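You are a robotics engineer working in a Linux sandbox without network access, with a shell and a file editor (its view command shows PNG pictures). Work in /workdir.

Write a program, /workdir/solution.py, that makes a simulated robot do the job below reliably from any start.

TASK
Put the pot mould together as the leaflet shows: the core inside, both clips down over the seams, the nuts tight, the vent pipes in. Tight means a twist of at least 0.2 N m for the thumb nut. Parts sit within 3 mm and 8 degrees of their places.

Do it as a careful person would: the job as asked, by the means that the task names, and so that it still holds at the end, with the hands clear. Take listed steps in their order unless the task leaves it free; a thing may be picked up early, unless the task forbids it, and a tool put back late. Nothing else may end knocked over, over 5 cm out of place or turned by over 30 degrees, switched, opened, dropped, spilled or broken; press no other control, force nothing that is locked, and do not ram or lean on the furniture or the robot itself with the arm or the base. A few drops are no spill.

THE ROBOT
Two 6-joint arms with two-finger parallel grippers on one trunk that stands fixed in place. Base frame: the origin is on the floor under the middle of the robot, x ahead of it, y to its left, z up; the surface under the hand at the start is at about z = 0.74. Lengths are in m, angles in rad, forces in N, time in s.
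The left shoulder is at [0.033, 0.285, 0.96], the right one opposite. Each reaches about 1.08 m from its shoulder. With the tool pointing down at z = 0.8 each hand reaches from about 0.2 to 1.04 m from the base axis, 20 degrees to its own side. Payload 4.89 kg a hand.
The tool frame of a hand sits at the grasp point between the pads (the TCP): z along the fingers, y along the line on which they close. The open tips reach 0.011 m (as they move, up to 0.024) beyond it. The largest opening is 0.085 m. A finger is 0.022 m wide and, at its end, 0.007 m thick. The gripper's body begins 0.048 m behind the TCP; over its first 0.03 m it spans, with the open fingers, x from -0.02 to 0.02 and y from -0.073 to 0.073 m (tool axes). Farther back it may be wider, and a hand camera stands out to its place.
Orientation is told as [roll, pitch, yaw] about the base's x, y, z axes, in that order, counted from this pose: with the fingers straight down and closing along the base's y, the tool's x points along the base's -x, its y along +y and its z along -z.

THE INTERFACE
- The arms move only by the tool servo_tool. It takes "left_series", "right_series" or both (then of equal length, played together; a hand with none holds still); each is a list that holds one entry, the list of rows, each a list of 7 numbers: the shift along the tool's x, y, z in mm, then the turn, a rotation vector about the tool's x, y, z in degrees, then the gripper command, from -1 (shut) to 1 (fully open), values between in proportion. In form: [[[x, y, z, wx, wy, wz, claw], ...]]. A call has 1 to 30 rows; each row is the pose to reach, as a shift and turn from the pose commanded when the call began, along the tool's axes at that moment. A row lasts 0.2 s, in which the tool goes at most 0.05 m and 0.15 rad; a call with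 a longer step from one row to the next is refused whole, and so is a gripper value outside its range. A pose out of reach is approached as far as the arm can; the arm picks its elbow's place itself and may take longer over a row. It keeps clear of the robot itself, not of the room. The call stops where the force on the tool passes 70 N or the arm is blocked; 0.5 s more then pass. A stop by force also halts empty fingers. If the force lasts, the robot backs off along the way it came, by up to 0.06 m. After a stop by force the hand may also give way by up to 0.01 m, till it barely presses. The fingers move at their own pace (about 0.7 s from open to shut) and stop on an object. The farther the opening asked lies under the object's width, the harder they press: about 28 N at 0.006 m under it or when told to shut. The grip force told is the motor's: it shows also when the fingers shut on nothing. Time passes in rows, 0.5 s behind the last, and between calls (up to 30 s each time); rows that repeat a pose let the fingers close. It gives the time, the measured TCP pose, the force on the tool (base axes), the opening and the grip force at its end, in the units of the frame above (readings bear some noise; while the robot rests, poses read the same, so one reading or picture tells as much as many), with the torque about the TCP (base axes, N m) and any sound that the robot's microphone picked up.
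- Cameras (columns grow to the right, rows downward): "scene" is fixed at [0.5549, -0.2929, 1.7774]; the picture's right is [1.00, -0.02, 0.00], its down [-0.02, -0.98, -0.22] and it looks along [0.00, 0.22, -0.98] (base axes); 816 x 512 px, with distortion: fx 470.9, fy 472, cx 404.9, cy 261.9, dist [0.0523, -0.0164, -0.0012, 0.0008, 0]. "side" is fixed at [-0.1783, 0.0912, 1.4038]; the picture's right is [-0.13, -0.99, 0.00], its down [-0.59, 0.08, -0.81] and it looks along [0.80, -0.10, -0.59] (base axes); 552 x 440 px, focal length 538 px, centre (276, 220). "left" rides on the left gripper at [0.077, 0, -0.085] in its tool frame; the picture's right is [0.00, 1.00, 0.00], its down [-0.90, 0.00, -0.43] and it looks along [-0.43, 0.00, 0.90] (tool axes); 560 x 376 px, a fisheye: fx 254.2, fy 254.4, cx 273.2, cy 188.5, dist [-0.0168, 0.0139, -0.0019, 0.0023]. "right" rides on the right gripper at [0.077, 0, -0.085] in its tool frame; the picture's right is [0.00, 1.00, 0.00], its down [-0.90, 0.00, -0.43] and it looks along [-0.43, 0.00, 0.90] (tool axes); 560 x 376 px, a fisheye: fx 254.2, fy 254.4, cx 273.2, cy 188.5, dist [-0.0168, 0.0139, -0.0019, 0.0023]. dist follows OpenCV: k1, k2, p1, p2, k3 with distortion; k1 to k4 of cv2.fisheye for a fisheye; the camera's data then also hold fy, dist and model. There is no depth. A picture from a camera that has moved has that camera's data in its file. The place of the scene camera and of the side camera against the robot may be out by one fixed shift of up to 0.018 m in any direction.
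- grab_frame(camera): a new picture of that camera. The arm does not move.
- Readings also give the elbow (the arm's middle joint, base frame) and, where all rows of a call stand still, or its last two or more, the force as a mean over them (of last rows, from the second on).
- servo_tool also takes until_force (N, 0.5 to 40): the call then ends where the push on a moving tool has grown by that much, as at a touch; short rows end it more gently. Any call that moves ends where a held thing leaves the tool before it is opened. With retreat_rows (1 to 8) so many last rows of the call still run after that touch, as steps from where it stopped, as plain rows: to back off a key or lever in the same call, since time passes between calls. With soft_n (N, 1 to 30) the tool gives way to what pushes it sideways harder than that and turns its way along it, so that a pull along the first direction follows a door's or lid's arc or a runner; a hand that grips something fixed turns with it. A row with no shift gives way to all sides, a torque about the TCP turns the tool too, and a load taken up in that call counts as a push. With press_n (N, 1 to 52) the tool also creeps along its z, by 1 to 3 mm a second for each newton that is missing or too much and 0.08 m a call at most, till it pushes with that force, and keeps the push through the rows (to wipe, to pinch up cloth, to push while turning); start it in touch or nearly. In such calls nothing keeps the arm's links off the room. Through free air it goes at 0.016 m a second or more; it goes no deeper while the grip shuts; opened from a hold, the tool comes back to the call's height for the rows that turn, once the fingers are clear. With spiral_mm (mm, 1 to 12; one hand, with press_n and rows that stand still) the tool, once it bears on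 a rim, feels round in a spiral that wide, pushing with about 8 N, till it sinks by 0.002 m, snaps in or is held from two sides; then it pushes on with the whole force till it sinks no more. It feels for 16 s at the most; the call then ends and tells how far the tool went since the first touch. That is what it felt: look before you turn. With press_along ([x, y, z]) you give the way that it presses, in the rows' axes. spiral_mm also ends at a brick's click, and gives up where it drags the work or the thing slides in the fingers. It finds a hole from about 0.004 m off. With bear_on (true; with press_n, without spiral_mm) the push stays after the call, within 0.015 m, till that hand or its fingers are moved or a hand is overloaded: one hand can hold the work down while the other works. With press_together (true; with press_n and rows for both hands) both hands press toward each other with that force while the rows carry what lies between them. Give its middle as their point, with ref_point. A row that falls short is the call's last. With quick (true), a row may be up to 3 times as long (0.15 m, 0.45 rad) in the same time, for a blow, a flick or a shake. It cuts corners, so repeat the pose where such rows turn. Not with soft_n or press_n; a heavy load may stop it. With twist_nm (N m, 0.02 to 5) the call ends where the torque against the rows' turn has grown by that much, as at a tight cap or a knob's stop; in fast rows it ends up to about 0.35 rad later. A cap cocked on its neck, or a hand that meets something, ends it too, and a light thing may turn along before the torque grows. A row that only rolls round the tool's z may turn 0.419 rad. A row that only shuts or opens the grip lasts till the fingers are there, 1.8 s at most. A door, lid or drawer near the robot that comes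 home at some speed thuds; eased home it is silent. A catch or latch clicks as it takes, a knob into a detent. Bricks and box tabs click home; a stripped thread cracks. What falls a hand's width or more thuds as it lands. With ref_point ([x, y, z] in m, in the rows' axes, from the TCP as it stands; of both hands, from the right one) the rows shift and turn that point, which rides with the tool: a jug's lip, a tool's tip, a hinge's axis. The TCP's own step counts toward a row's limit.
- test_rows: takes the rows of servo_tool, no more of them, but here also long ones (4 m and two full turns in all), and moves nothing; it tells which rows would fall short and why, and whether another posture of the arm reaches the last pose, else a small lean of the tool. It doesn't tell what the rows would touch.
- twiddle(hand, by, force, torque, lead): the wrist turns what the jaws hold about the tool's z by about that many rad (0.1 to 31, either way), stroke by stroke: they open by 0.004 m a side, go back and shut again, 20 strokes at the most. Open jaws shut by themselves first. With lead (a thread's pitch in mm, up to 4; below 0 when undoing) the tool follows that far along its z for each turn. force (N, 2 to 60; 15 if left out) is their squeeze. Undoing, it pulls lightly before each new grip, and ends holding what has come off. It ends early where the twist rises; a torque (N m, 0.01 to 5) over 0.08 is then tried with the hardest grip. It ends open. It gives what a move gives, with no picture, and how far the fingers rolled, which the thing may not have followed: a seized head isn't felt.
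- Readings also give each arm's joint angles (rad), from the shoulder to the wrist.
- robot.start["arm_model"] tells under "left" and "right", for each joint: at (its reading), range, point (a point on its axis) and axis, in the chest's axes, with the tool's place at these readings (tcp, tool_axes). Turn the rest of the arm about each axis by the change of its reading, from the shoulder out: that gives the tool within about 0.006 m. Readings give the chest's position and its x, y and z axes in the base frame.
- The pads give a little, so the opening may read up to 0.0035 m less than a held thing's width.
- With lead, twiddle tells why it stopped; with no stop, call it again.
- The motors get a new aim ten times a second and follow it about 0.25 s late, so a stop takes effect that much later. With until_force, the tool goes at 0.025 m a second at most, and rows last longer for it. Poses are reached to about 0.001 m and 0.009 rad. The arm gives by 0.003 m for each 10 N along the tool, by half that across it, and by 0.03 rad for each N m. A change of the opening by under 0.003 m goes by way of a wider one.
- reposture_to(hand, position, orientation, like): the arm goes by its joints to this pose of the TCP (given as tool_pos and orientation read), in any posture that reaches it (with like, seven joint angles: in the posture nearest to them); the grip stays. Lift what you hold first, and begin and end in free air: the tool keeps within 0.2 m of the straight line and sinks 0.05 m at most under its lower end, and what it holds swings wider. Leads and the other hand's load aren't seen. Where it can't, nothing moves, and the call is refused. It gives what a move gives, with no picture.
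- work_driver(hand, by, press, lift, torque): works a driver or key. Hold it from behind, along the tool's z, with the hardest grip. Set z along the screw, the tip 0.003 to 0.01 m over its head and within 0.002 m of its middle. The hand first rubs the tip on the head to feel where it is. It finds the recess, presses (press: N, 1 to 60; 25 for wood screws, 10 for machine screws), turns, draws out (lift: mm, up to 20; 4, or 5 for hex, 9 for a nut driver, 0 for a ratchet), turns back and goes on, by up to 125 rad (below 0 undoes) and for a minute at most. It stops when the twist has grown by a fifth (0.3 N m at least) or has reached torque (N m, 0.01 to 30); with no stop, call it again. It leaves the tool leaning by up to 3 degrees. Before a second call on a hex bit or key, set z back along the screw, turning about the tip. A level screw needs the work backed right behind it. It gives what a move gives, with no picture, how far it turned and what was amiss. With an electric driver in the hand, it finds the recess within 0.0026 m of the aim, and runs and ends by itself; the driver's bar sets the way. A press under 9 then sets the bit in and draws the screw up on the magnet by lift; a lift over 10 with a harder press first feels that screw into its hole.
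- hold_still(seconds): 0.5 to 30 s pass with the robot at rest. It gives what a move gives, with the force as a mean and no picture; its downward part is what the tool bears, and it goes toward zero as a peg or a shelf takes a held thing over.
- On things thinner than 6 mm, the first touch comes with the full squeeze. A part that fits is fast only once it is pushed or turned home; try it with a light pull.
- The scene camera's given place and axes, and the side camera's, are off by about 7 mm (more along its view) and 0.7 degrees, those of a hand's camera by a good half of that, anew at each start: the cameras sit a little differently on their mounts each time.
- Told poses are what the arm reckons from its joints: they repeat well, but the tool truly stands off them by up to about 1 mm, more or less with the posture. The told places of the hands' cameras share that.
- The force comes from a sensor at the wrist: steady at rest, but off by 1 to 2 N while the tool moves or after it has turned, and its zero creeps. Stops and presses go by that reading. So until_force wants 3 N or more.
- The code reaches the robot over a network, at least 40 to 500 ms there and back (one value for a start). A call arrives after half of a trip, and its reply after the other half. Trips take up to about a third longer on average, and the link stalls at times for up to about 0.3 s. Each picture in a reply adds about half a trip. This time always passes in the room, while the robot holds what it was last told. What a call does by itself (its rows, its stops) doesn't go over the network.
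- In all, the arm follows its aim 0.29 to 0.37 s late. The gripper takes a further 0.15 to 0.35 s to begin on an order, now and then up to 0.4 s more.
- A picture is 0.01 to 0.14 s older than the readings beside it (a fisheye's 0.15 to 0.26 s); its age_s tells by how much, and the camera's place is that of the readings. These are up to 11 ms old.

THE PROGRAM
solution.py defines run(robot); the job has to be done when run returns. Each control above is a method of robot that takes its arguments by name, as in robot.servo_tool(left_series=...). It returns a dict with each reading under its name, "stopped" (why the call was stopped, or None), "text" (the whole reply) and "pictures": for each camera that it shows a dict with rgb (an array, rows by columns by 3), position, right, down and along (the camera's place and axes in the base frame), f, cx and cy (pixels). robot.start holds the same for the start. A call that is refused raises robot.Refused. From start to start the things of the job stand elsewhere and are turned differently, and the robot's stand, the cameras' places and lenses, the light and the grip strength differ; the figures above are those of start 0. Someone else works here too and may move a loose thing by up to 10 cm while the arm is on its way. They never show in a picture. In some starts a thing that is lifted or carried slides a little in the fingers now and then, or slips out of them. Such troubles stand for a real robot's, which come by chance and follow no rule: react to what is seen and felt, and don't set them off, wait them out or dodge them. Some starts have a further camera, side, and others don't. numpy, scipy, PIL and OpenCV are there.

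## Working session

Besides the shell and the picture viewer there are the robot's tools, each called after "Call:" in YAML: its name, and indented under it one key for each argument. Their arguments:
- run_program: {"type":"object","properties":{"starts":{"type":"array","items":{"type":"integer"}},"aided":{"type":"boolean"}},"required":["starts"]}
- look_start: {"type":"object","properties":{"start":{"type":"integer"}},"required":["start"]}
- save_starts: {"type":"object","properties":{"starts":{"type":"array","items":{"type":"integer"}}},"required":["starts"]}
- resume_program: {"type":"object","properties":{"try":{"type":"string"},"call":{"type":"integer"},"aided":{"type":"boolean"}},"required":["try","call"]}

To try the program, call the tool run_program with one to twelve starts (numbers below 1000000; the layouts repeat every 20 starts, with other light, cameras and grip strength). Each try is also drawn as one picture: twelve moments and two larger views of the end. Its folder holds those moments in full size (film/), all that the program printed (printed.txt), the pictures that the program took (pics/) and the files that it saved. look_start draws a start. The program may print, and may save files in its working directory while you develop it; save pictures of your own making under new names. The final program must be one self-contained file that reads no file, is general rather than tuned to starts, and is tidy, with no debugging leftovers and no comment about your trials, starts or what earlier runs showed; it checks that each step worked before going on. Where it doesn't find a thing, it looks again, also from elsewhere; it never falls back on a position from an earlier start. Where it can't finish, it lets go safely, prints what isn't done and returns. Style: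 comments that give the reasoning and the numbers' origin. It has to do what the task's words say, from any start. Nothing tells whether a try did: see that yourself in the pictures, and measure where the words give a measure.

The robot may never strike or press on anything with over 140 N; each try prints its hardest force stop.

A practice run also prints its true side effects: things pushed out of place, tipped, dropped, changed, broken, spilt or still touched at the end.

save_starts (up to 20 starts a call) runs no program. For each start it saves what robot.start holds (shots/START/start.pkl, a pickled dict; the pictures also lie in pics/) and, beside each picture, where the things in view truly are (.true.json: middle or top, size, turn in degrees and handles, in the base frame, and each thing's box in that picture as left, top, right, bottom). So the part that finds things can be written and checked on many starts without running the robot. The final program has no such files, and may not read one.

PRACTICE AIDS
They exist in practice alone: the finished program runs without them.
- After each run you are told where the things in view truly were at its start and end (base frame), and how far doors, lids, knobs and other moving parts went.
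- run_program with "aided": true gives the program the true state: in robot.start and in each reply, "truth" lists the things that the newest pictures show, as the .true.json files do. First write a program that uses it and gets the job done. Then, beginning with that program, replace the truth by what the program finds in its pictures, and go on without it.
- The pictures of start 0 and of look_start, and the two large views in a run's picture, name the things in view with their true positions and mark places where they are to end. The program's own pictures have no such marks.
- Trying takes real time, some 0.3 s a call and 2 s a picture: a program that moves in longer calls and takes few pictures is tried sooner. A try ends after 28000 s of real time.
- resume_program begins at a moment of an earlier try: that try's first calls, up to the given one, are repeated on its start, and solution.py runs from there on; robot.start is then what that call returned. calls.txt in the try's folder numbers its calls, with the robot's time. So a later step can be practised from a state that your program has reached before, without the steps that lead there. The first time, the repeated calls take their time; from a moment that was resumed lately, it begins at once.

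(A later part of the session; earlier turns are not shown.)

View /workdir/v/a.png

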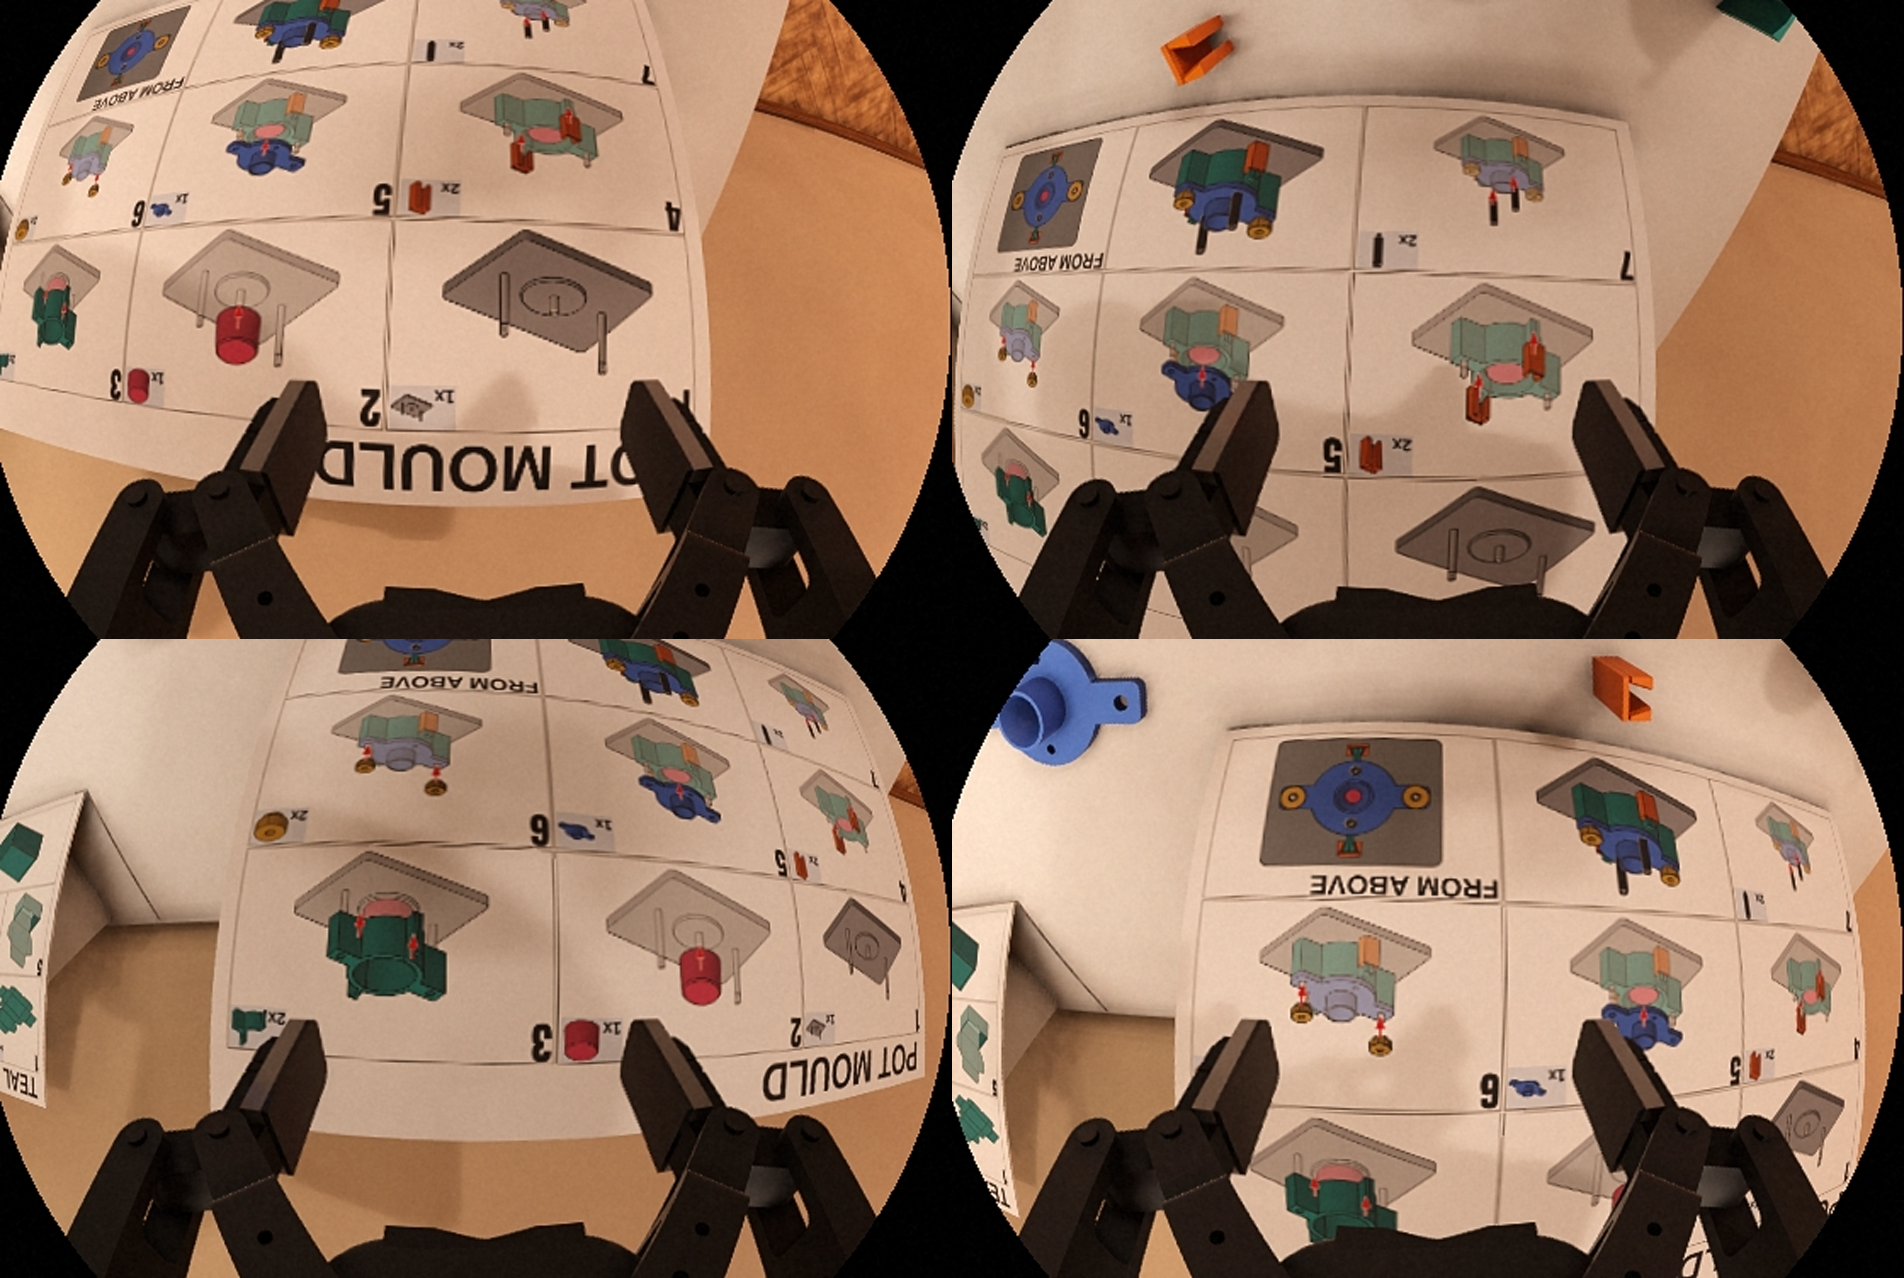

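View /workdir/v/b.png

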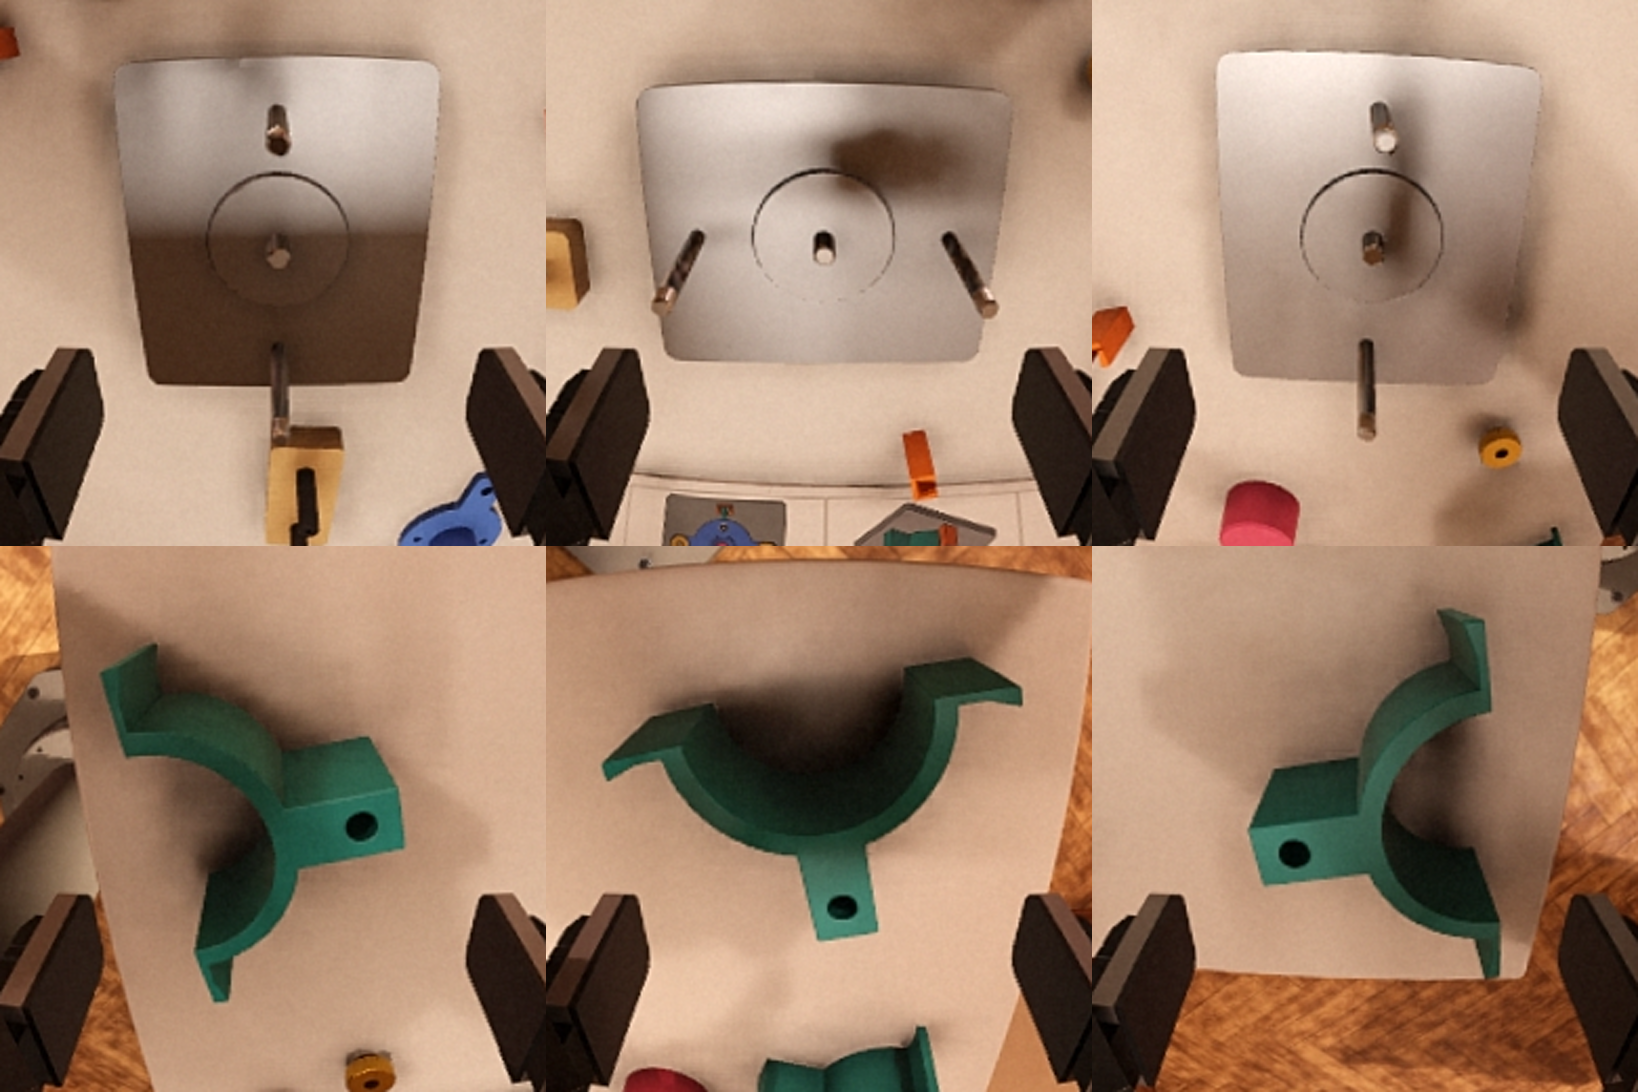

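View /workdir/v/c.png

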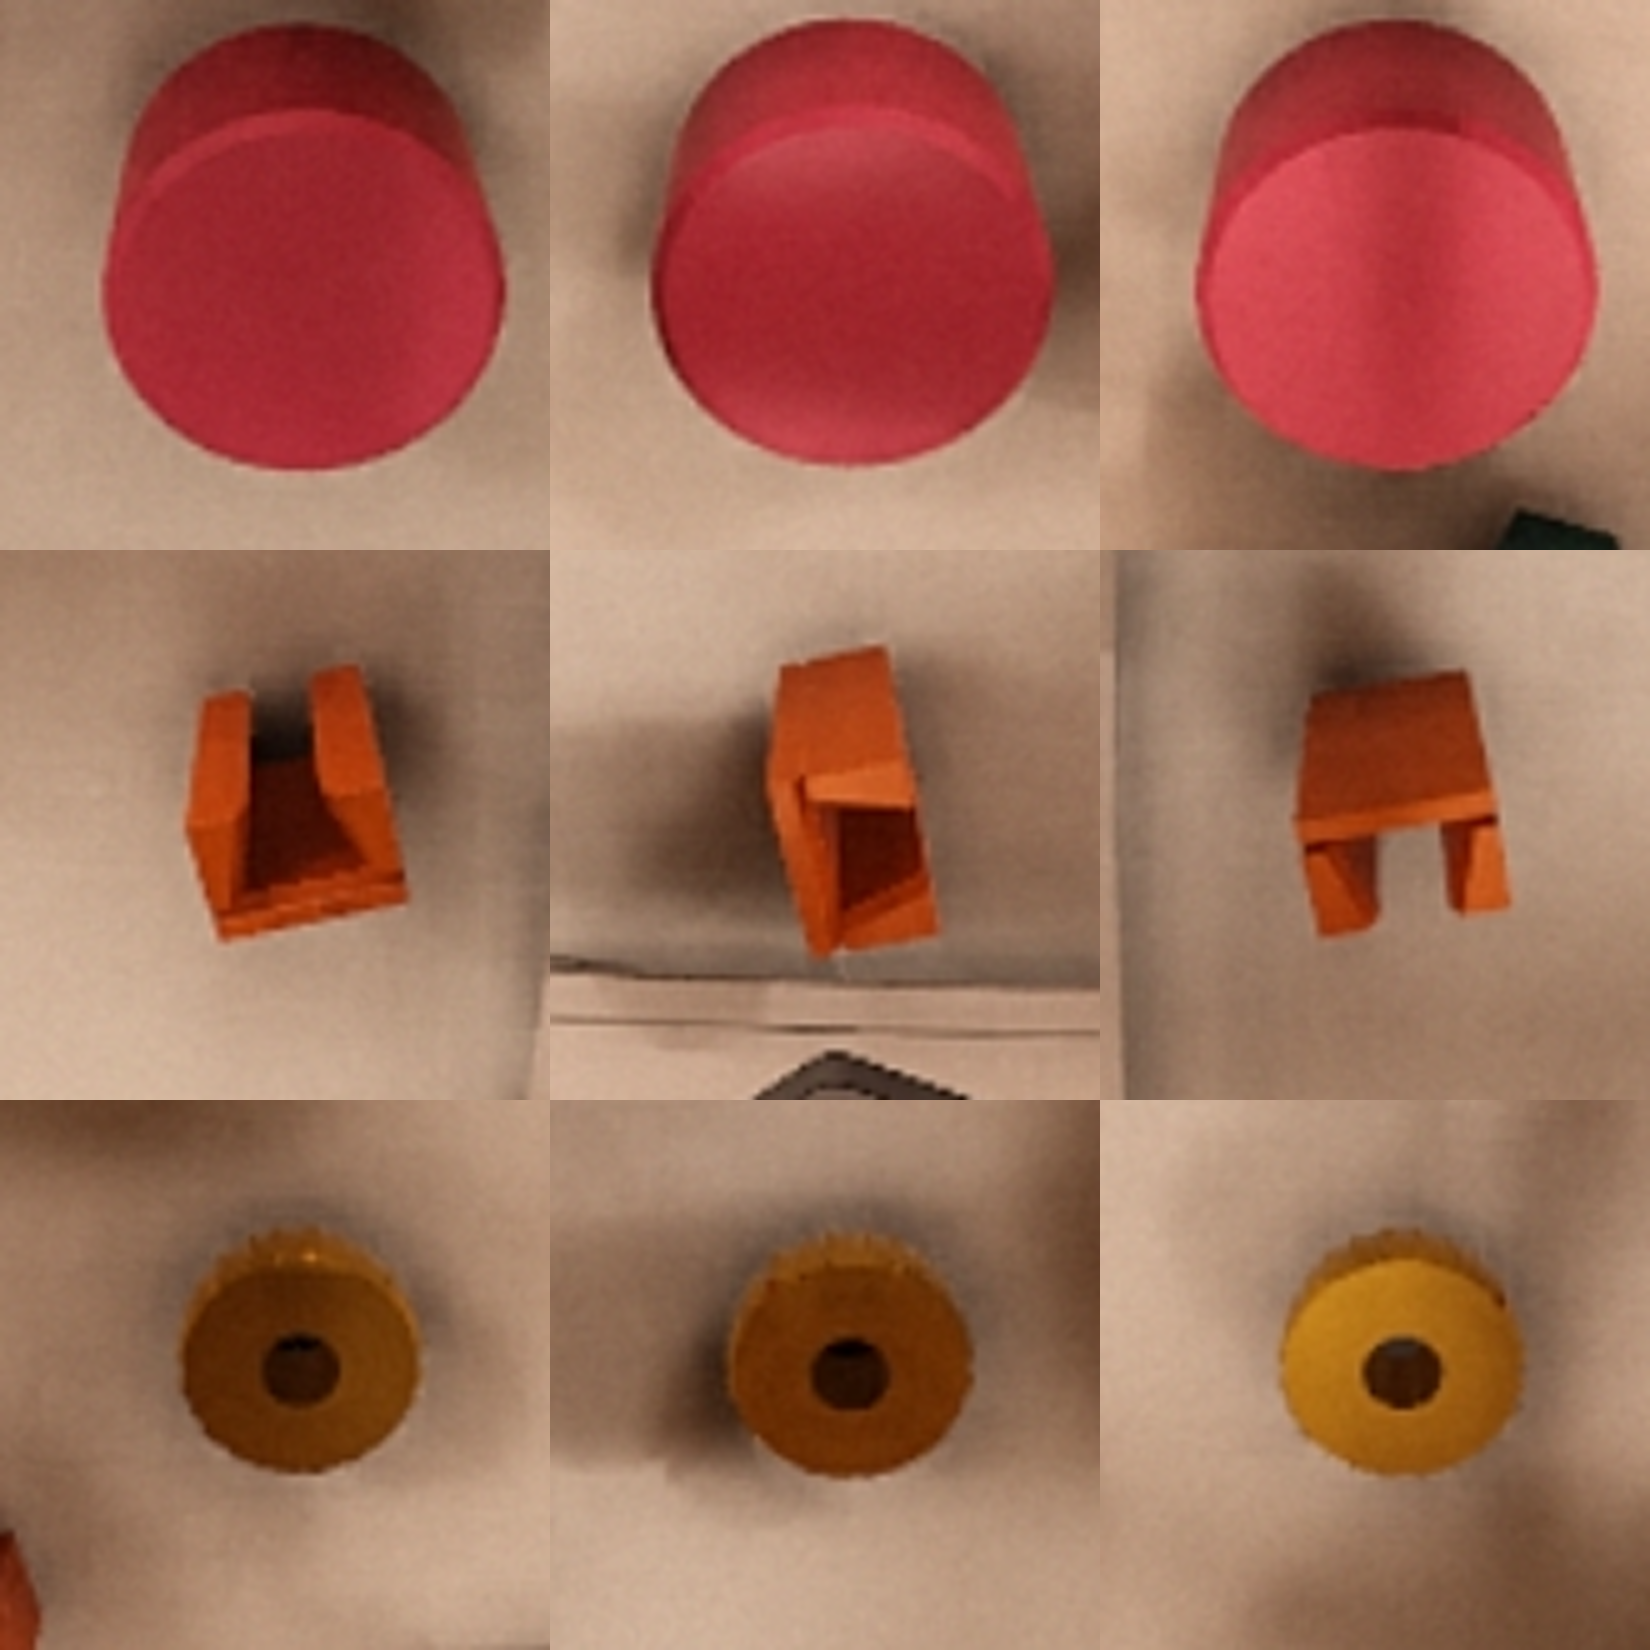

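View /workdir/v/d.png

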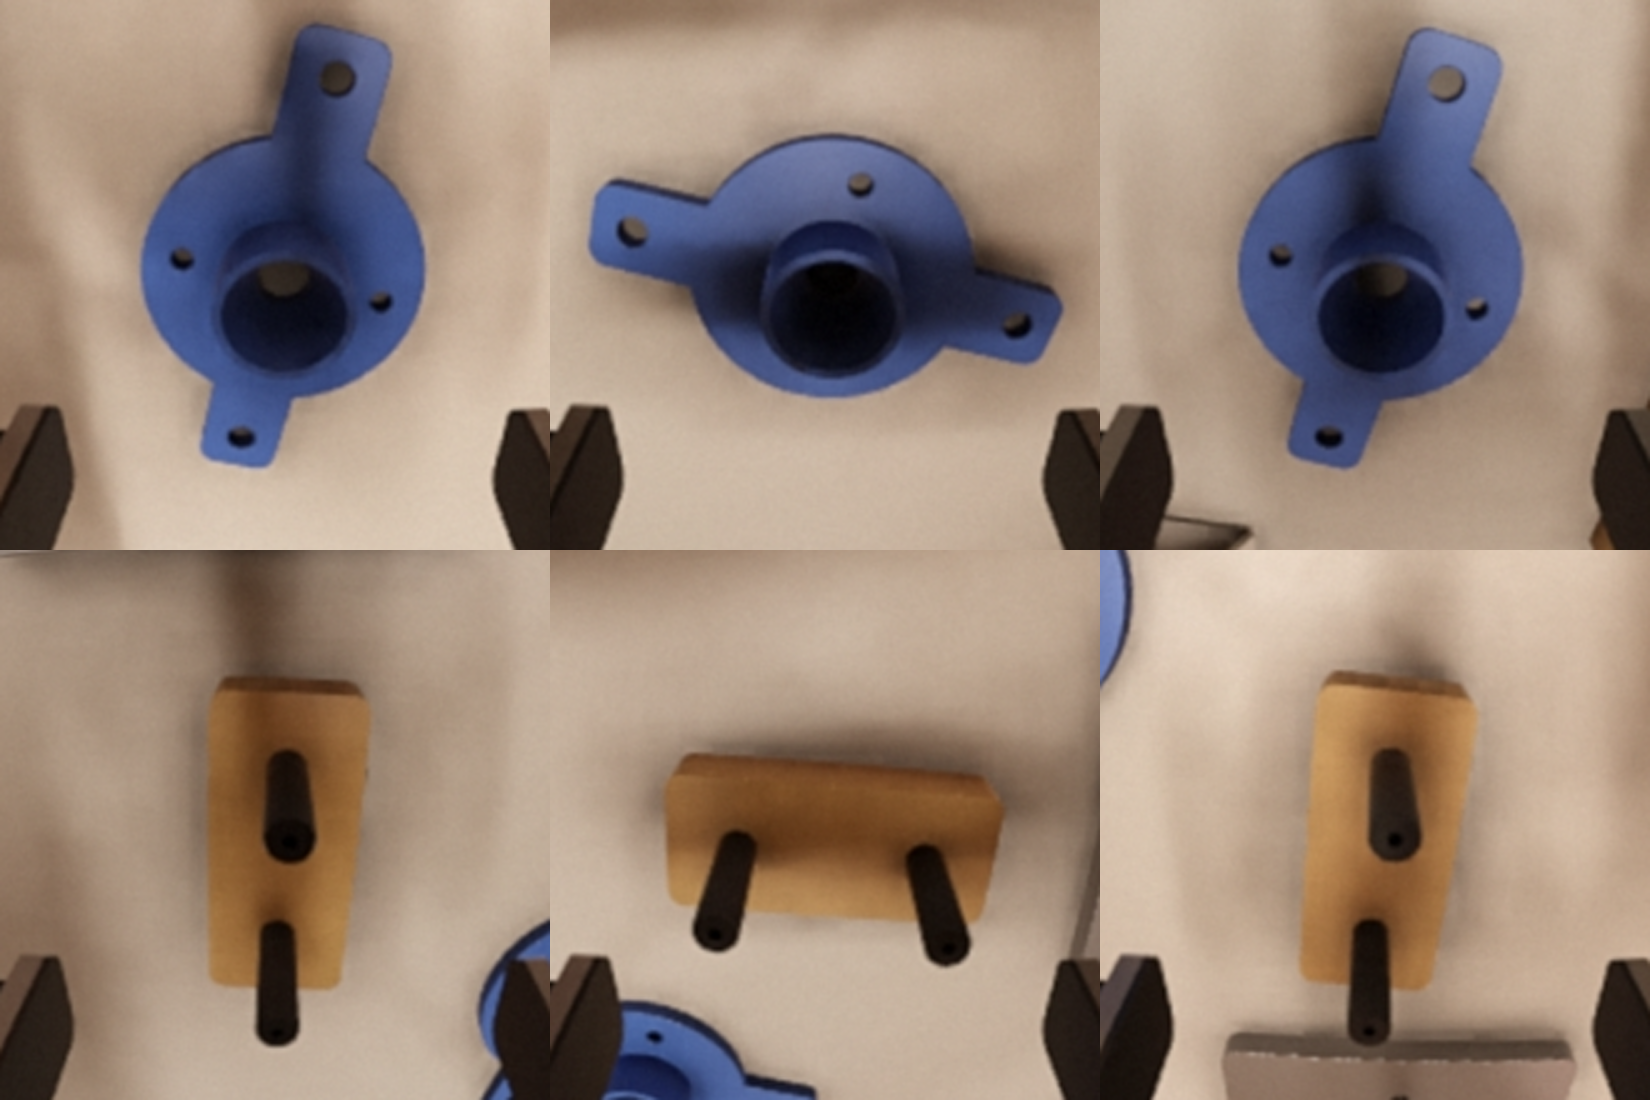

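```bash
cd /workdir; cat > xlib.py <<'E'
import numpy as np, pickle, os, time, sys
from scipy.spatial.transform import Rotation as Rot
np.set_printoptions(precision=2,suppress=True,linewidth=160)
R0=np.diag([-1.,1,-1])
def Rz(a): return Rot.from_euler('z',a).as_matrix()
def Ry(a): return Rot.from_euler('y',a).as_matrix()
def Rx(a): return Rot.from_euler('x',a).as_matrix()
CAMP=np.array([76.,0,-85])
class Rig:
    def __init__(s,robot):
        s.r=robot; s.last=robot.start; s.log=[]
        s.L=Arm(s,'left'); s.R=Arm(s,'right')
        s.T={}
        for t in robot.start.get('truth',[]): s.T.setdefault(t['name'],[]).append(t)
    def c(s,n,i=0): return np.array(s.T[n][i]['centre'])*1000
    def yaw(s,n,i=0): return np.radians(s.T[n][i]['yaw'])
    def save(s): pickle.dump(s.log,open('log.pkl','wb'))
class Arm:
    def __init__(s,rig,name):
        s.g=rig; s.r=rig.r; s.n=name; s.claw=1; s.cmd=s.pose()
    def pose(s):
        d=s.g.last
        return np.array(d[s.n+'_tool_pos'])*1000, Rot.from_euler('xyz',d[s.n+'_orientation']).as_matrix()@R0
    def move(s,p,R=None,step=40,hold=2,say=False,**kw):
        p0,Rc=s.cmd
        if R is None: R=Rc
        p=np.array(p,float)
        d=Rc.T@(p-p0); w=Rot.from_matrix(Rc.T@R).as_rotvec()
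        n=int(max(np.linalg.norm(d)/step,np.linalg.norm(w)/0.14))+1
        rows=[list(d*k/n)+list(np.degrees(w)*k/n)+[s.claw] for k in range(1,n+1)]
        rows+= [rows[-1]]*hold
        s.g.last=s.r.servo_tool(**{s.n+'_series':[rows]},**kw)
        p1,R1=s.pose()
        s.cmd=(p,R)
        print(s.n,'move',p,'err',p1-p,Rot.from_matrix(R1@R.T).as_rotvec()*1000,'F',s.g.last[s.n+'_force'],'w',s.g.last[s.n+'_gripper_width'],s.g.last['stopped'])
        if say: print(s.g.last['text'])
    def grip(s,c,say=False):
        s.claw=c
        s.g.last=s.r.servo_tool(**{s.n+'_series':[[[0,0,0,0,0,0,c]]]})
        print(s.n,'grip',c,s.g.last[s.n+'_gripper_width'],s.g.last[s.n+'_grasp_force'],s.pose()[0])
        if say: print(s.g.last['text'])
    def snap(s,tag):
        d=s.r.grab_frame(camera=s.n)
        s.g.log.append(dict(tag=tag,hand=s.n,pose=s.pose(),pic=d['pictures'][s.n],truth=d.get('truth'),last={k:v for k,v in s.g.last.items() if k!='pictures'}))
    def view(s,target,yaw,dist,tag,pitch=0,up=0):
        R=Rz(yaw)@Ry(pitch)@R0
        a=np.radians(25.5)-up
        along=R@np.array([-np.sin(a),0,np.cos(a)])
        p=np.array(target)-along*dist-R@CAMP
        s.move(p,R); s.snap(tag)
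E
cat > solution.py <<'E'
import sys; sys.path.insert(0,'/workdir')
from xlib import *
def run(robot):
    g=Rig(robot); L,R=g.L,g.R
    R.move([450,-500,1050],R0)
    b=g.c('mould base')
    L.move([b[0],b[1],900],R0)
    for dx in (0.3,0.3,0.3,0.3,-0.3,-0.3,-0.3,-0.3,2,-2):
        L.move(L.cmd[0]+[dx,dx,0],hold=1)
    for k in range(3):
        p,Rm=L.pose()
        L.move(L.cmd[0]+(np.array([b[0],b[1],900])-p),Rm.T@R0@L.cmd[1] if 0 else R0@Rm.T@L.cmd[1],hold=1)
        print(L.pose()[0]-[b[0],b[1],900],g.last['left_orientation'])
    for yaw,d,up in ((-2,150,0),(-1,170,0.4),(0,140,0),(1,170,-0.2),(2,160,0.3)):
        L.view([b[0],b[1],775],yaw,d+20,'base',up=up)
    L.move([b[0],b[1],900],R0)
    L.view([b[0],b[1],775],0,150,'base',pitch=-0.5,up=0.2)
    L.move([b[0],b[1],950],R0)
    # the half from straight above
    h=g.c('mould half',0)
    for yaw in (0.2,-1.4,1.8):
        L.view([h[0],h[1],790],yaw,125,'half',up=0.44)
    L.move([h[0],h[1],880],R0)
    # the clip held up for the other camera
    c=g.c('seam clip',1); 
    for yaw in (0.2,-1.4,1.8):
        L.view([c[0],c[1],780],yaw,118,'clip',up=0.44)
    def show(A,B,c,yaw,z,op,tag,off,sgn):
        A.move([c[0],c[1],850],Rz(yaw)@R0); A.grip(op)
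        A.move([c[0],c[1],z]); A.snap(tag+' pre'); A.grip(-1,say=tag=='clip'); A.snap(tag+' shut')
        A.move([c[0],c[1],900]); A.snap(tag+' held')
        # fingers level, pointing to the other arm
        Rs=Rx(-sgn*np.pi/2)@R0
        A.move([430,sgn*40,1000],Rz(0)@R0); A.move([430,sgn*40,1000],Rs)
        tgt=np.array([430,sgn*(40-off),1000])
        B.move([430,-sgn*250,1080],Rz(sgn*np.pi/2)@R0)
        for pitch,d in ((-0.45,110),(-0.85,135),(-1.2,150)):
            B.view(tgt,sgn*np.pi/2,d,tag+' under',pitch=pitch,up=0.35)
        B.move([430,-sgn*300,1080],Rz(sgn*np.pi/2)@R0)
        A.move([430,sgn*40,1000],R0); A.move([c[0],c[1],900],Rz(yaw)@R0); A.move([c[0],c[1],z+0.5],step=20); A.grip(op); A.move([c[0],c[1],880])
    show(L,R,c,g.yaw('seam clip',1)+np.pi/2,772,0,'clip',32,1)
    g.save()
    show(L,R,g.c('thumb nut',0),0,767,0.1,'nut',15,1) if 0 else None
    show(L,R,g.c('mould core',0),0,770,1,'core',30,1)
    show(L,R,g.c('thumb nut',0),0,765,0.1,'nut',22,1)
    g.save()
    L.move([430,300,1080],R0); R.move([430,-300,1000],R0)
    show(R,L,g.c('vent pipe',0),np.pi/2,798,0,'pipe',40,-1)
    g.save()
E
```

```text
(no output)
```

Call:
run_program:
  starts: [2]
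  aided: true

```text
start 2: the program ran to its end; ended at 231 s after 136 calls; force stops 4, the hardest at 116 N; side effects: none; picture: runs/003_start2/film.png
truly, at the start (base frame, m): mould base middle [0.459, -0.028, 0.781], turned -91.0 degrees; mould core middle [0.528, 0.184, 0.759], turned 0.0 degrees; mould half middle [0.326, 0.279, 0.765], turned 11.0 degrees; seam clip middle [0.605, 0.031, 0.76], turned -168.0 degrees; mould half middle [0.506, 0.279, 0.765], turned -108.0 degrees; seam clip middle [0.325, 0.073, 0.76], turned 9.0 degrees; pouring plate middle [0.59, -0.282, 0.755], turned 76.0 degrees; vent pipe middle [0.473, -0.177, 0.778], turned 86.0 degrees; vent pipe middle [0.469, -0.233, 0.778], turned 86.0 degrees; thumb nut middle [0.372, 0.112, 0.747], turned -48.0 degrees; thumb nut middle [0.29, -0.179, 0.747], turned -114.0 degrees; leaflet middle [0.739, 0.038, 0.873], turned -92.0 degrees; pipe rack middle [0.471, -0.205, 0.75], turned -94.0 degrees; teal mailer left inner wall middle [0.407, -0.451, 0.741], turned to 0.0 degrees (shut 90.0, open 0.0); teal mailer left lid wing middle [0.582, -0.54, 0.741], turned to 0.0 degrees (shut 90.0, open 0.0); teal mailer left back ear middle [0.494, -0.53, 0.741], turned to 0.0 degrees (shut 90.0, open 0.0)
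truly, at the end (base frame, m): mould base middle [0.459, -0.028, 0.781], turned -91.0 degrees; mould core middle [0.528, 0.184, 0.759], turned 0.0 degrees; mould half middle [0.456, 0.251, 0.765], turned 94.0 degrees; seam clip middle [0.605, 0.031, 0.76], turned -168.0 degrees; mould half middle [0.513, 0.279, 0.765], turned -103.0 degrees; seam clip middle [0.325, 0.073, 0.76], turned 9.0 degrees; pouring plate middle [0.59, -0.282, 0.755], turned 76.0 degrees; vent pipe middle [0.473, -0.177, 0.778], turned 86.0 degrees; vent pipe middle [0.469, -0.233, 0.778], turned 86.0 degrees; thumb nut middle [0.372, 0.112, 0.747], turned -48.0 degrees; thumb nut middle [0.29, -0.179, 0.747], turned -114.0 degrees; pipe rack middle [0.471, -0.205, 0.75], turned -94.0 degrees; teal mailer left inner wall middle [0.407, -0.451, 0.741], turned to 0.0 degrees (shut 90.0, open 0.0); teal mailer left wall top middle [0.407, -0.485, 0.741], turned to 0.0 degrees (shut 90.0, open 0.0); teal mailer left outer wall middle [0.407, -0.52, 0.741], turned to 0.0 degrees (shut 90.0, open 0.0); teal mailer left back ear middle [0.494, -0.53, 0.741], turned to 0.0 degrees (shut 90.0, open 0.0)
truly, parts that move: teal mailer left inner wall turns from 90 (shut) to 0 (open) degrees: 0 at the start, 0 to 0 on the way, 0 at the end; teal mailer left lid wing turns from 90 (shut) to 0 (open) degrees: 0 at the start, 0 to 0 on the way, 0 at the end; teal mailer left back ear turns from 90 (shut) to 0 (open) degrees: 0 at the start, 0 to 0 on the way, 0 at the end; teal mailer left wall top turns from 90 (shut) to 0 (open) degrees: 0 at the start, 0 to 0 on the way, 0 at the end; teal mailer left outer wall turns from 90 (shut) to 0 (open) degrees: 0 at the start, 0 to 0 on the way, 0 at the end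; teal mailer left front ear turns from 90 (shut) to 0 (open) degrees: -0 at the start, -0 to -0 on the way, -0 at the end
 0.4, 6.9] w 0.0852 None
left move [ 430.   40. 1000.] err [-95.1 241.3  -3.4] [   56.82    13.86 -3088.31] F [-4.2, 2.2, 4.2] w 0.006 None
left move [372. 112. 900.] err [ 27.6 102.   -1.7] [   54.1     -1.61 -3086.57] F [-4.5, 2.3, 4.5] w 0.006 None
left move [372.  112.  765.5] err [ 32.8 102.5  -0.8] [   57.19    -1.53 -3086.52] F [-4.3, 2.0, 5.8] w 0.006 None
left grip 0.1 0.0473 0.1 [404.8 214.5 764.7]
left move [372. 112. 880.] err [ 28.8 102.7  -1. ] [   57.19    -1.53 -3086.52] F [-4.3, 2.3, 5.1] w 0.0473 None
left move [ 430.  300. 1080.] err [ -84.9 -276.3   -3.4] [   57.11     1.56 -3086.48] F [-4.4, 2.7, 5.2] w 0.0473 None
right move [ 430. -300. 1000.] err [ -0.9 -67.5  42.5] [-93.99  -3.23   4.86] F [-0.3, 0.2, -0.2] w 0.0852 None
right move [ 473. -177.  850.] err [ -0.5 -81.7  31.7] [-94.    -1.91  -1.7 ] F [0.2, -0.2, 7.1] w 0.0852 None
right grip 0 0.0423 0.1 [ 472.4 -258.7  881.8]
right move [ 473. -177.  798.] err [ -0.5 -86.7  31.7] [-93.99  -2.24   5.29] F [0.3, 0.2, 7.3] w 0.0423 None
right grip -1 0.0 18.8 [ 472.5 -263.7  829.8]
right move [ 473. -177.  900.] err [ -1.2 -77.4  31.3] [-93.99  -2.24   5.29] F [-0.1, -0.2, 7.0] w 0.0 None
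right move [ 430.  -40. 1000.] err [ -1.5 -68.8  18.2] [-93.99  -2.23   4.9 ] F [0.2, -0.3, -0.6] w 0.0 None
right move [ 430.  -40. 1000.] err [ -1.3 -69.1  18.3] [-91.8   -0.23   5.  ] F [0.1, 0.5, 0.8] w 0.0 None
left move [ 430.  250. 1080.] err [ -86.4 -208.    -3.5] [   43.24   -18.08 -2140.72] F [-4.6, 1.7, 4.9] w 0.0473 None
left move [ 430.    -48.37 1050.58] err [-336.1   252.17  -12.68] [   46.47   -24.56 -2143.89] F [-4.2, 1.7, 5.3] w 0.0473 None
left move [ 430.     -4.6  1080.07] err [-300.7   184.8   -11.37] [   45.6    -19.18 -2144.45] F [-4.3, 1.5, 4.7] w 0.0473 None
left move [ 430.     37.57 1080.87] err [-266.8   117.93   -9.77] [   79.68    -8.57 -2136.33] F [-4.4, 0.9, 4.9] w 0.0473 None
left move [ 430.  300. 1080.] err [ -44.9 -284.5   -1.7] [   43.83   -18.97 -2133.69] F [-4.2, 2.3, 5.2] w 0.0473 None
right move [ 430.  -40. 1000.] err [ -1.6 -68.6  18.4] [-93.    -0.14   3.  ] F [0.0, 0.2, -0.6] w 0.0 None
right move [ 473. -177.  900.] err [ -1.1 -77.2  31.6] [-90.99  -2.24   5.29] F [0.4, 0.5, 7.2] w 0.0 None
right move [ 473.  -177.   798.5] err [ -0.6 -87.1  32.1] [-90.99  -2.24   5.29] F [0.2, -0.1, 7.1] w 0.0 None
right grip 0 0.0428 0.1 [ 472.4 -264.1  830.7]
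right move [ 473. -177.  880.] err [ -0.8 -79.3  31.4] [-90.99  -2.24   5.29] F [0.0, 0.0, 6.9] w 0.0428 None
```

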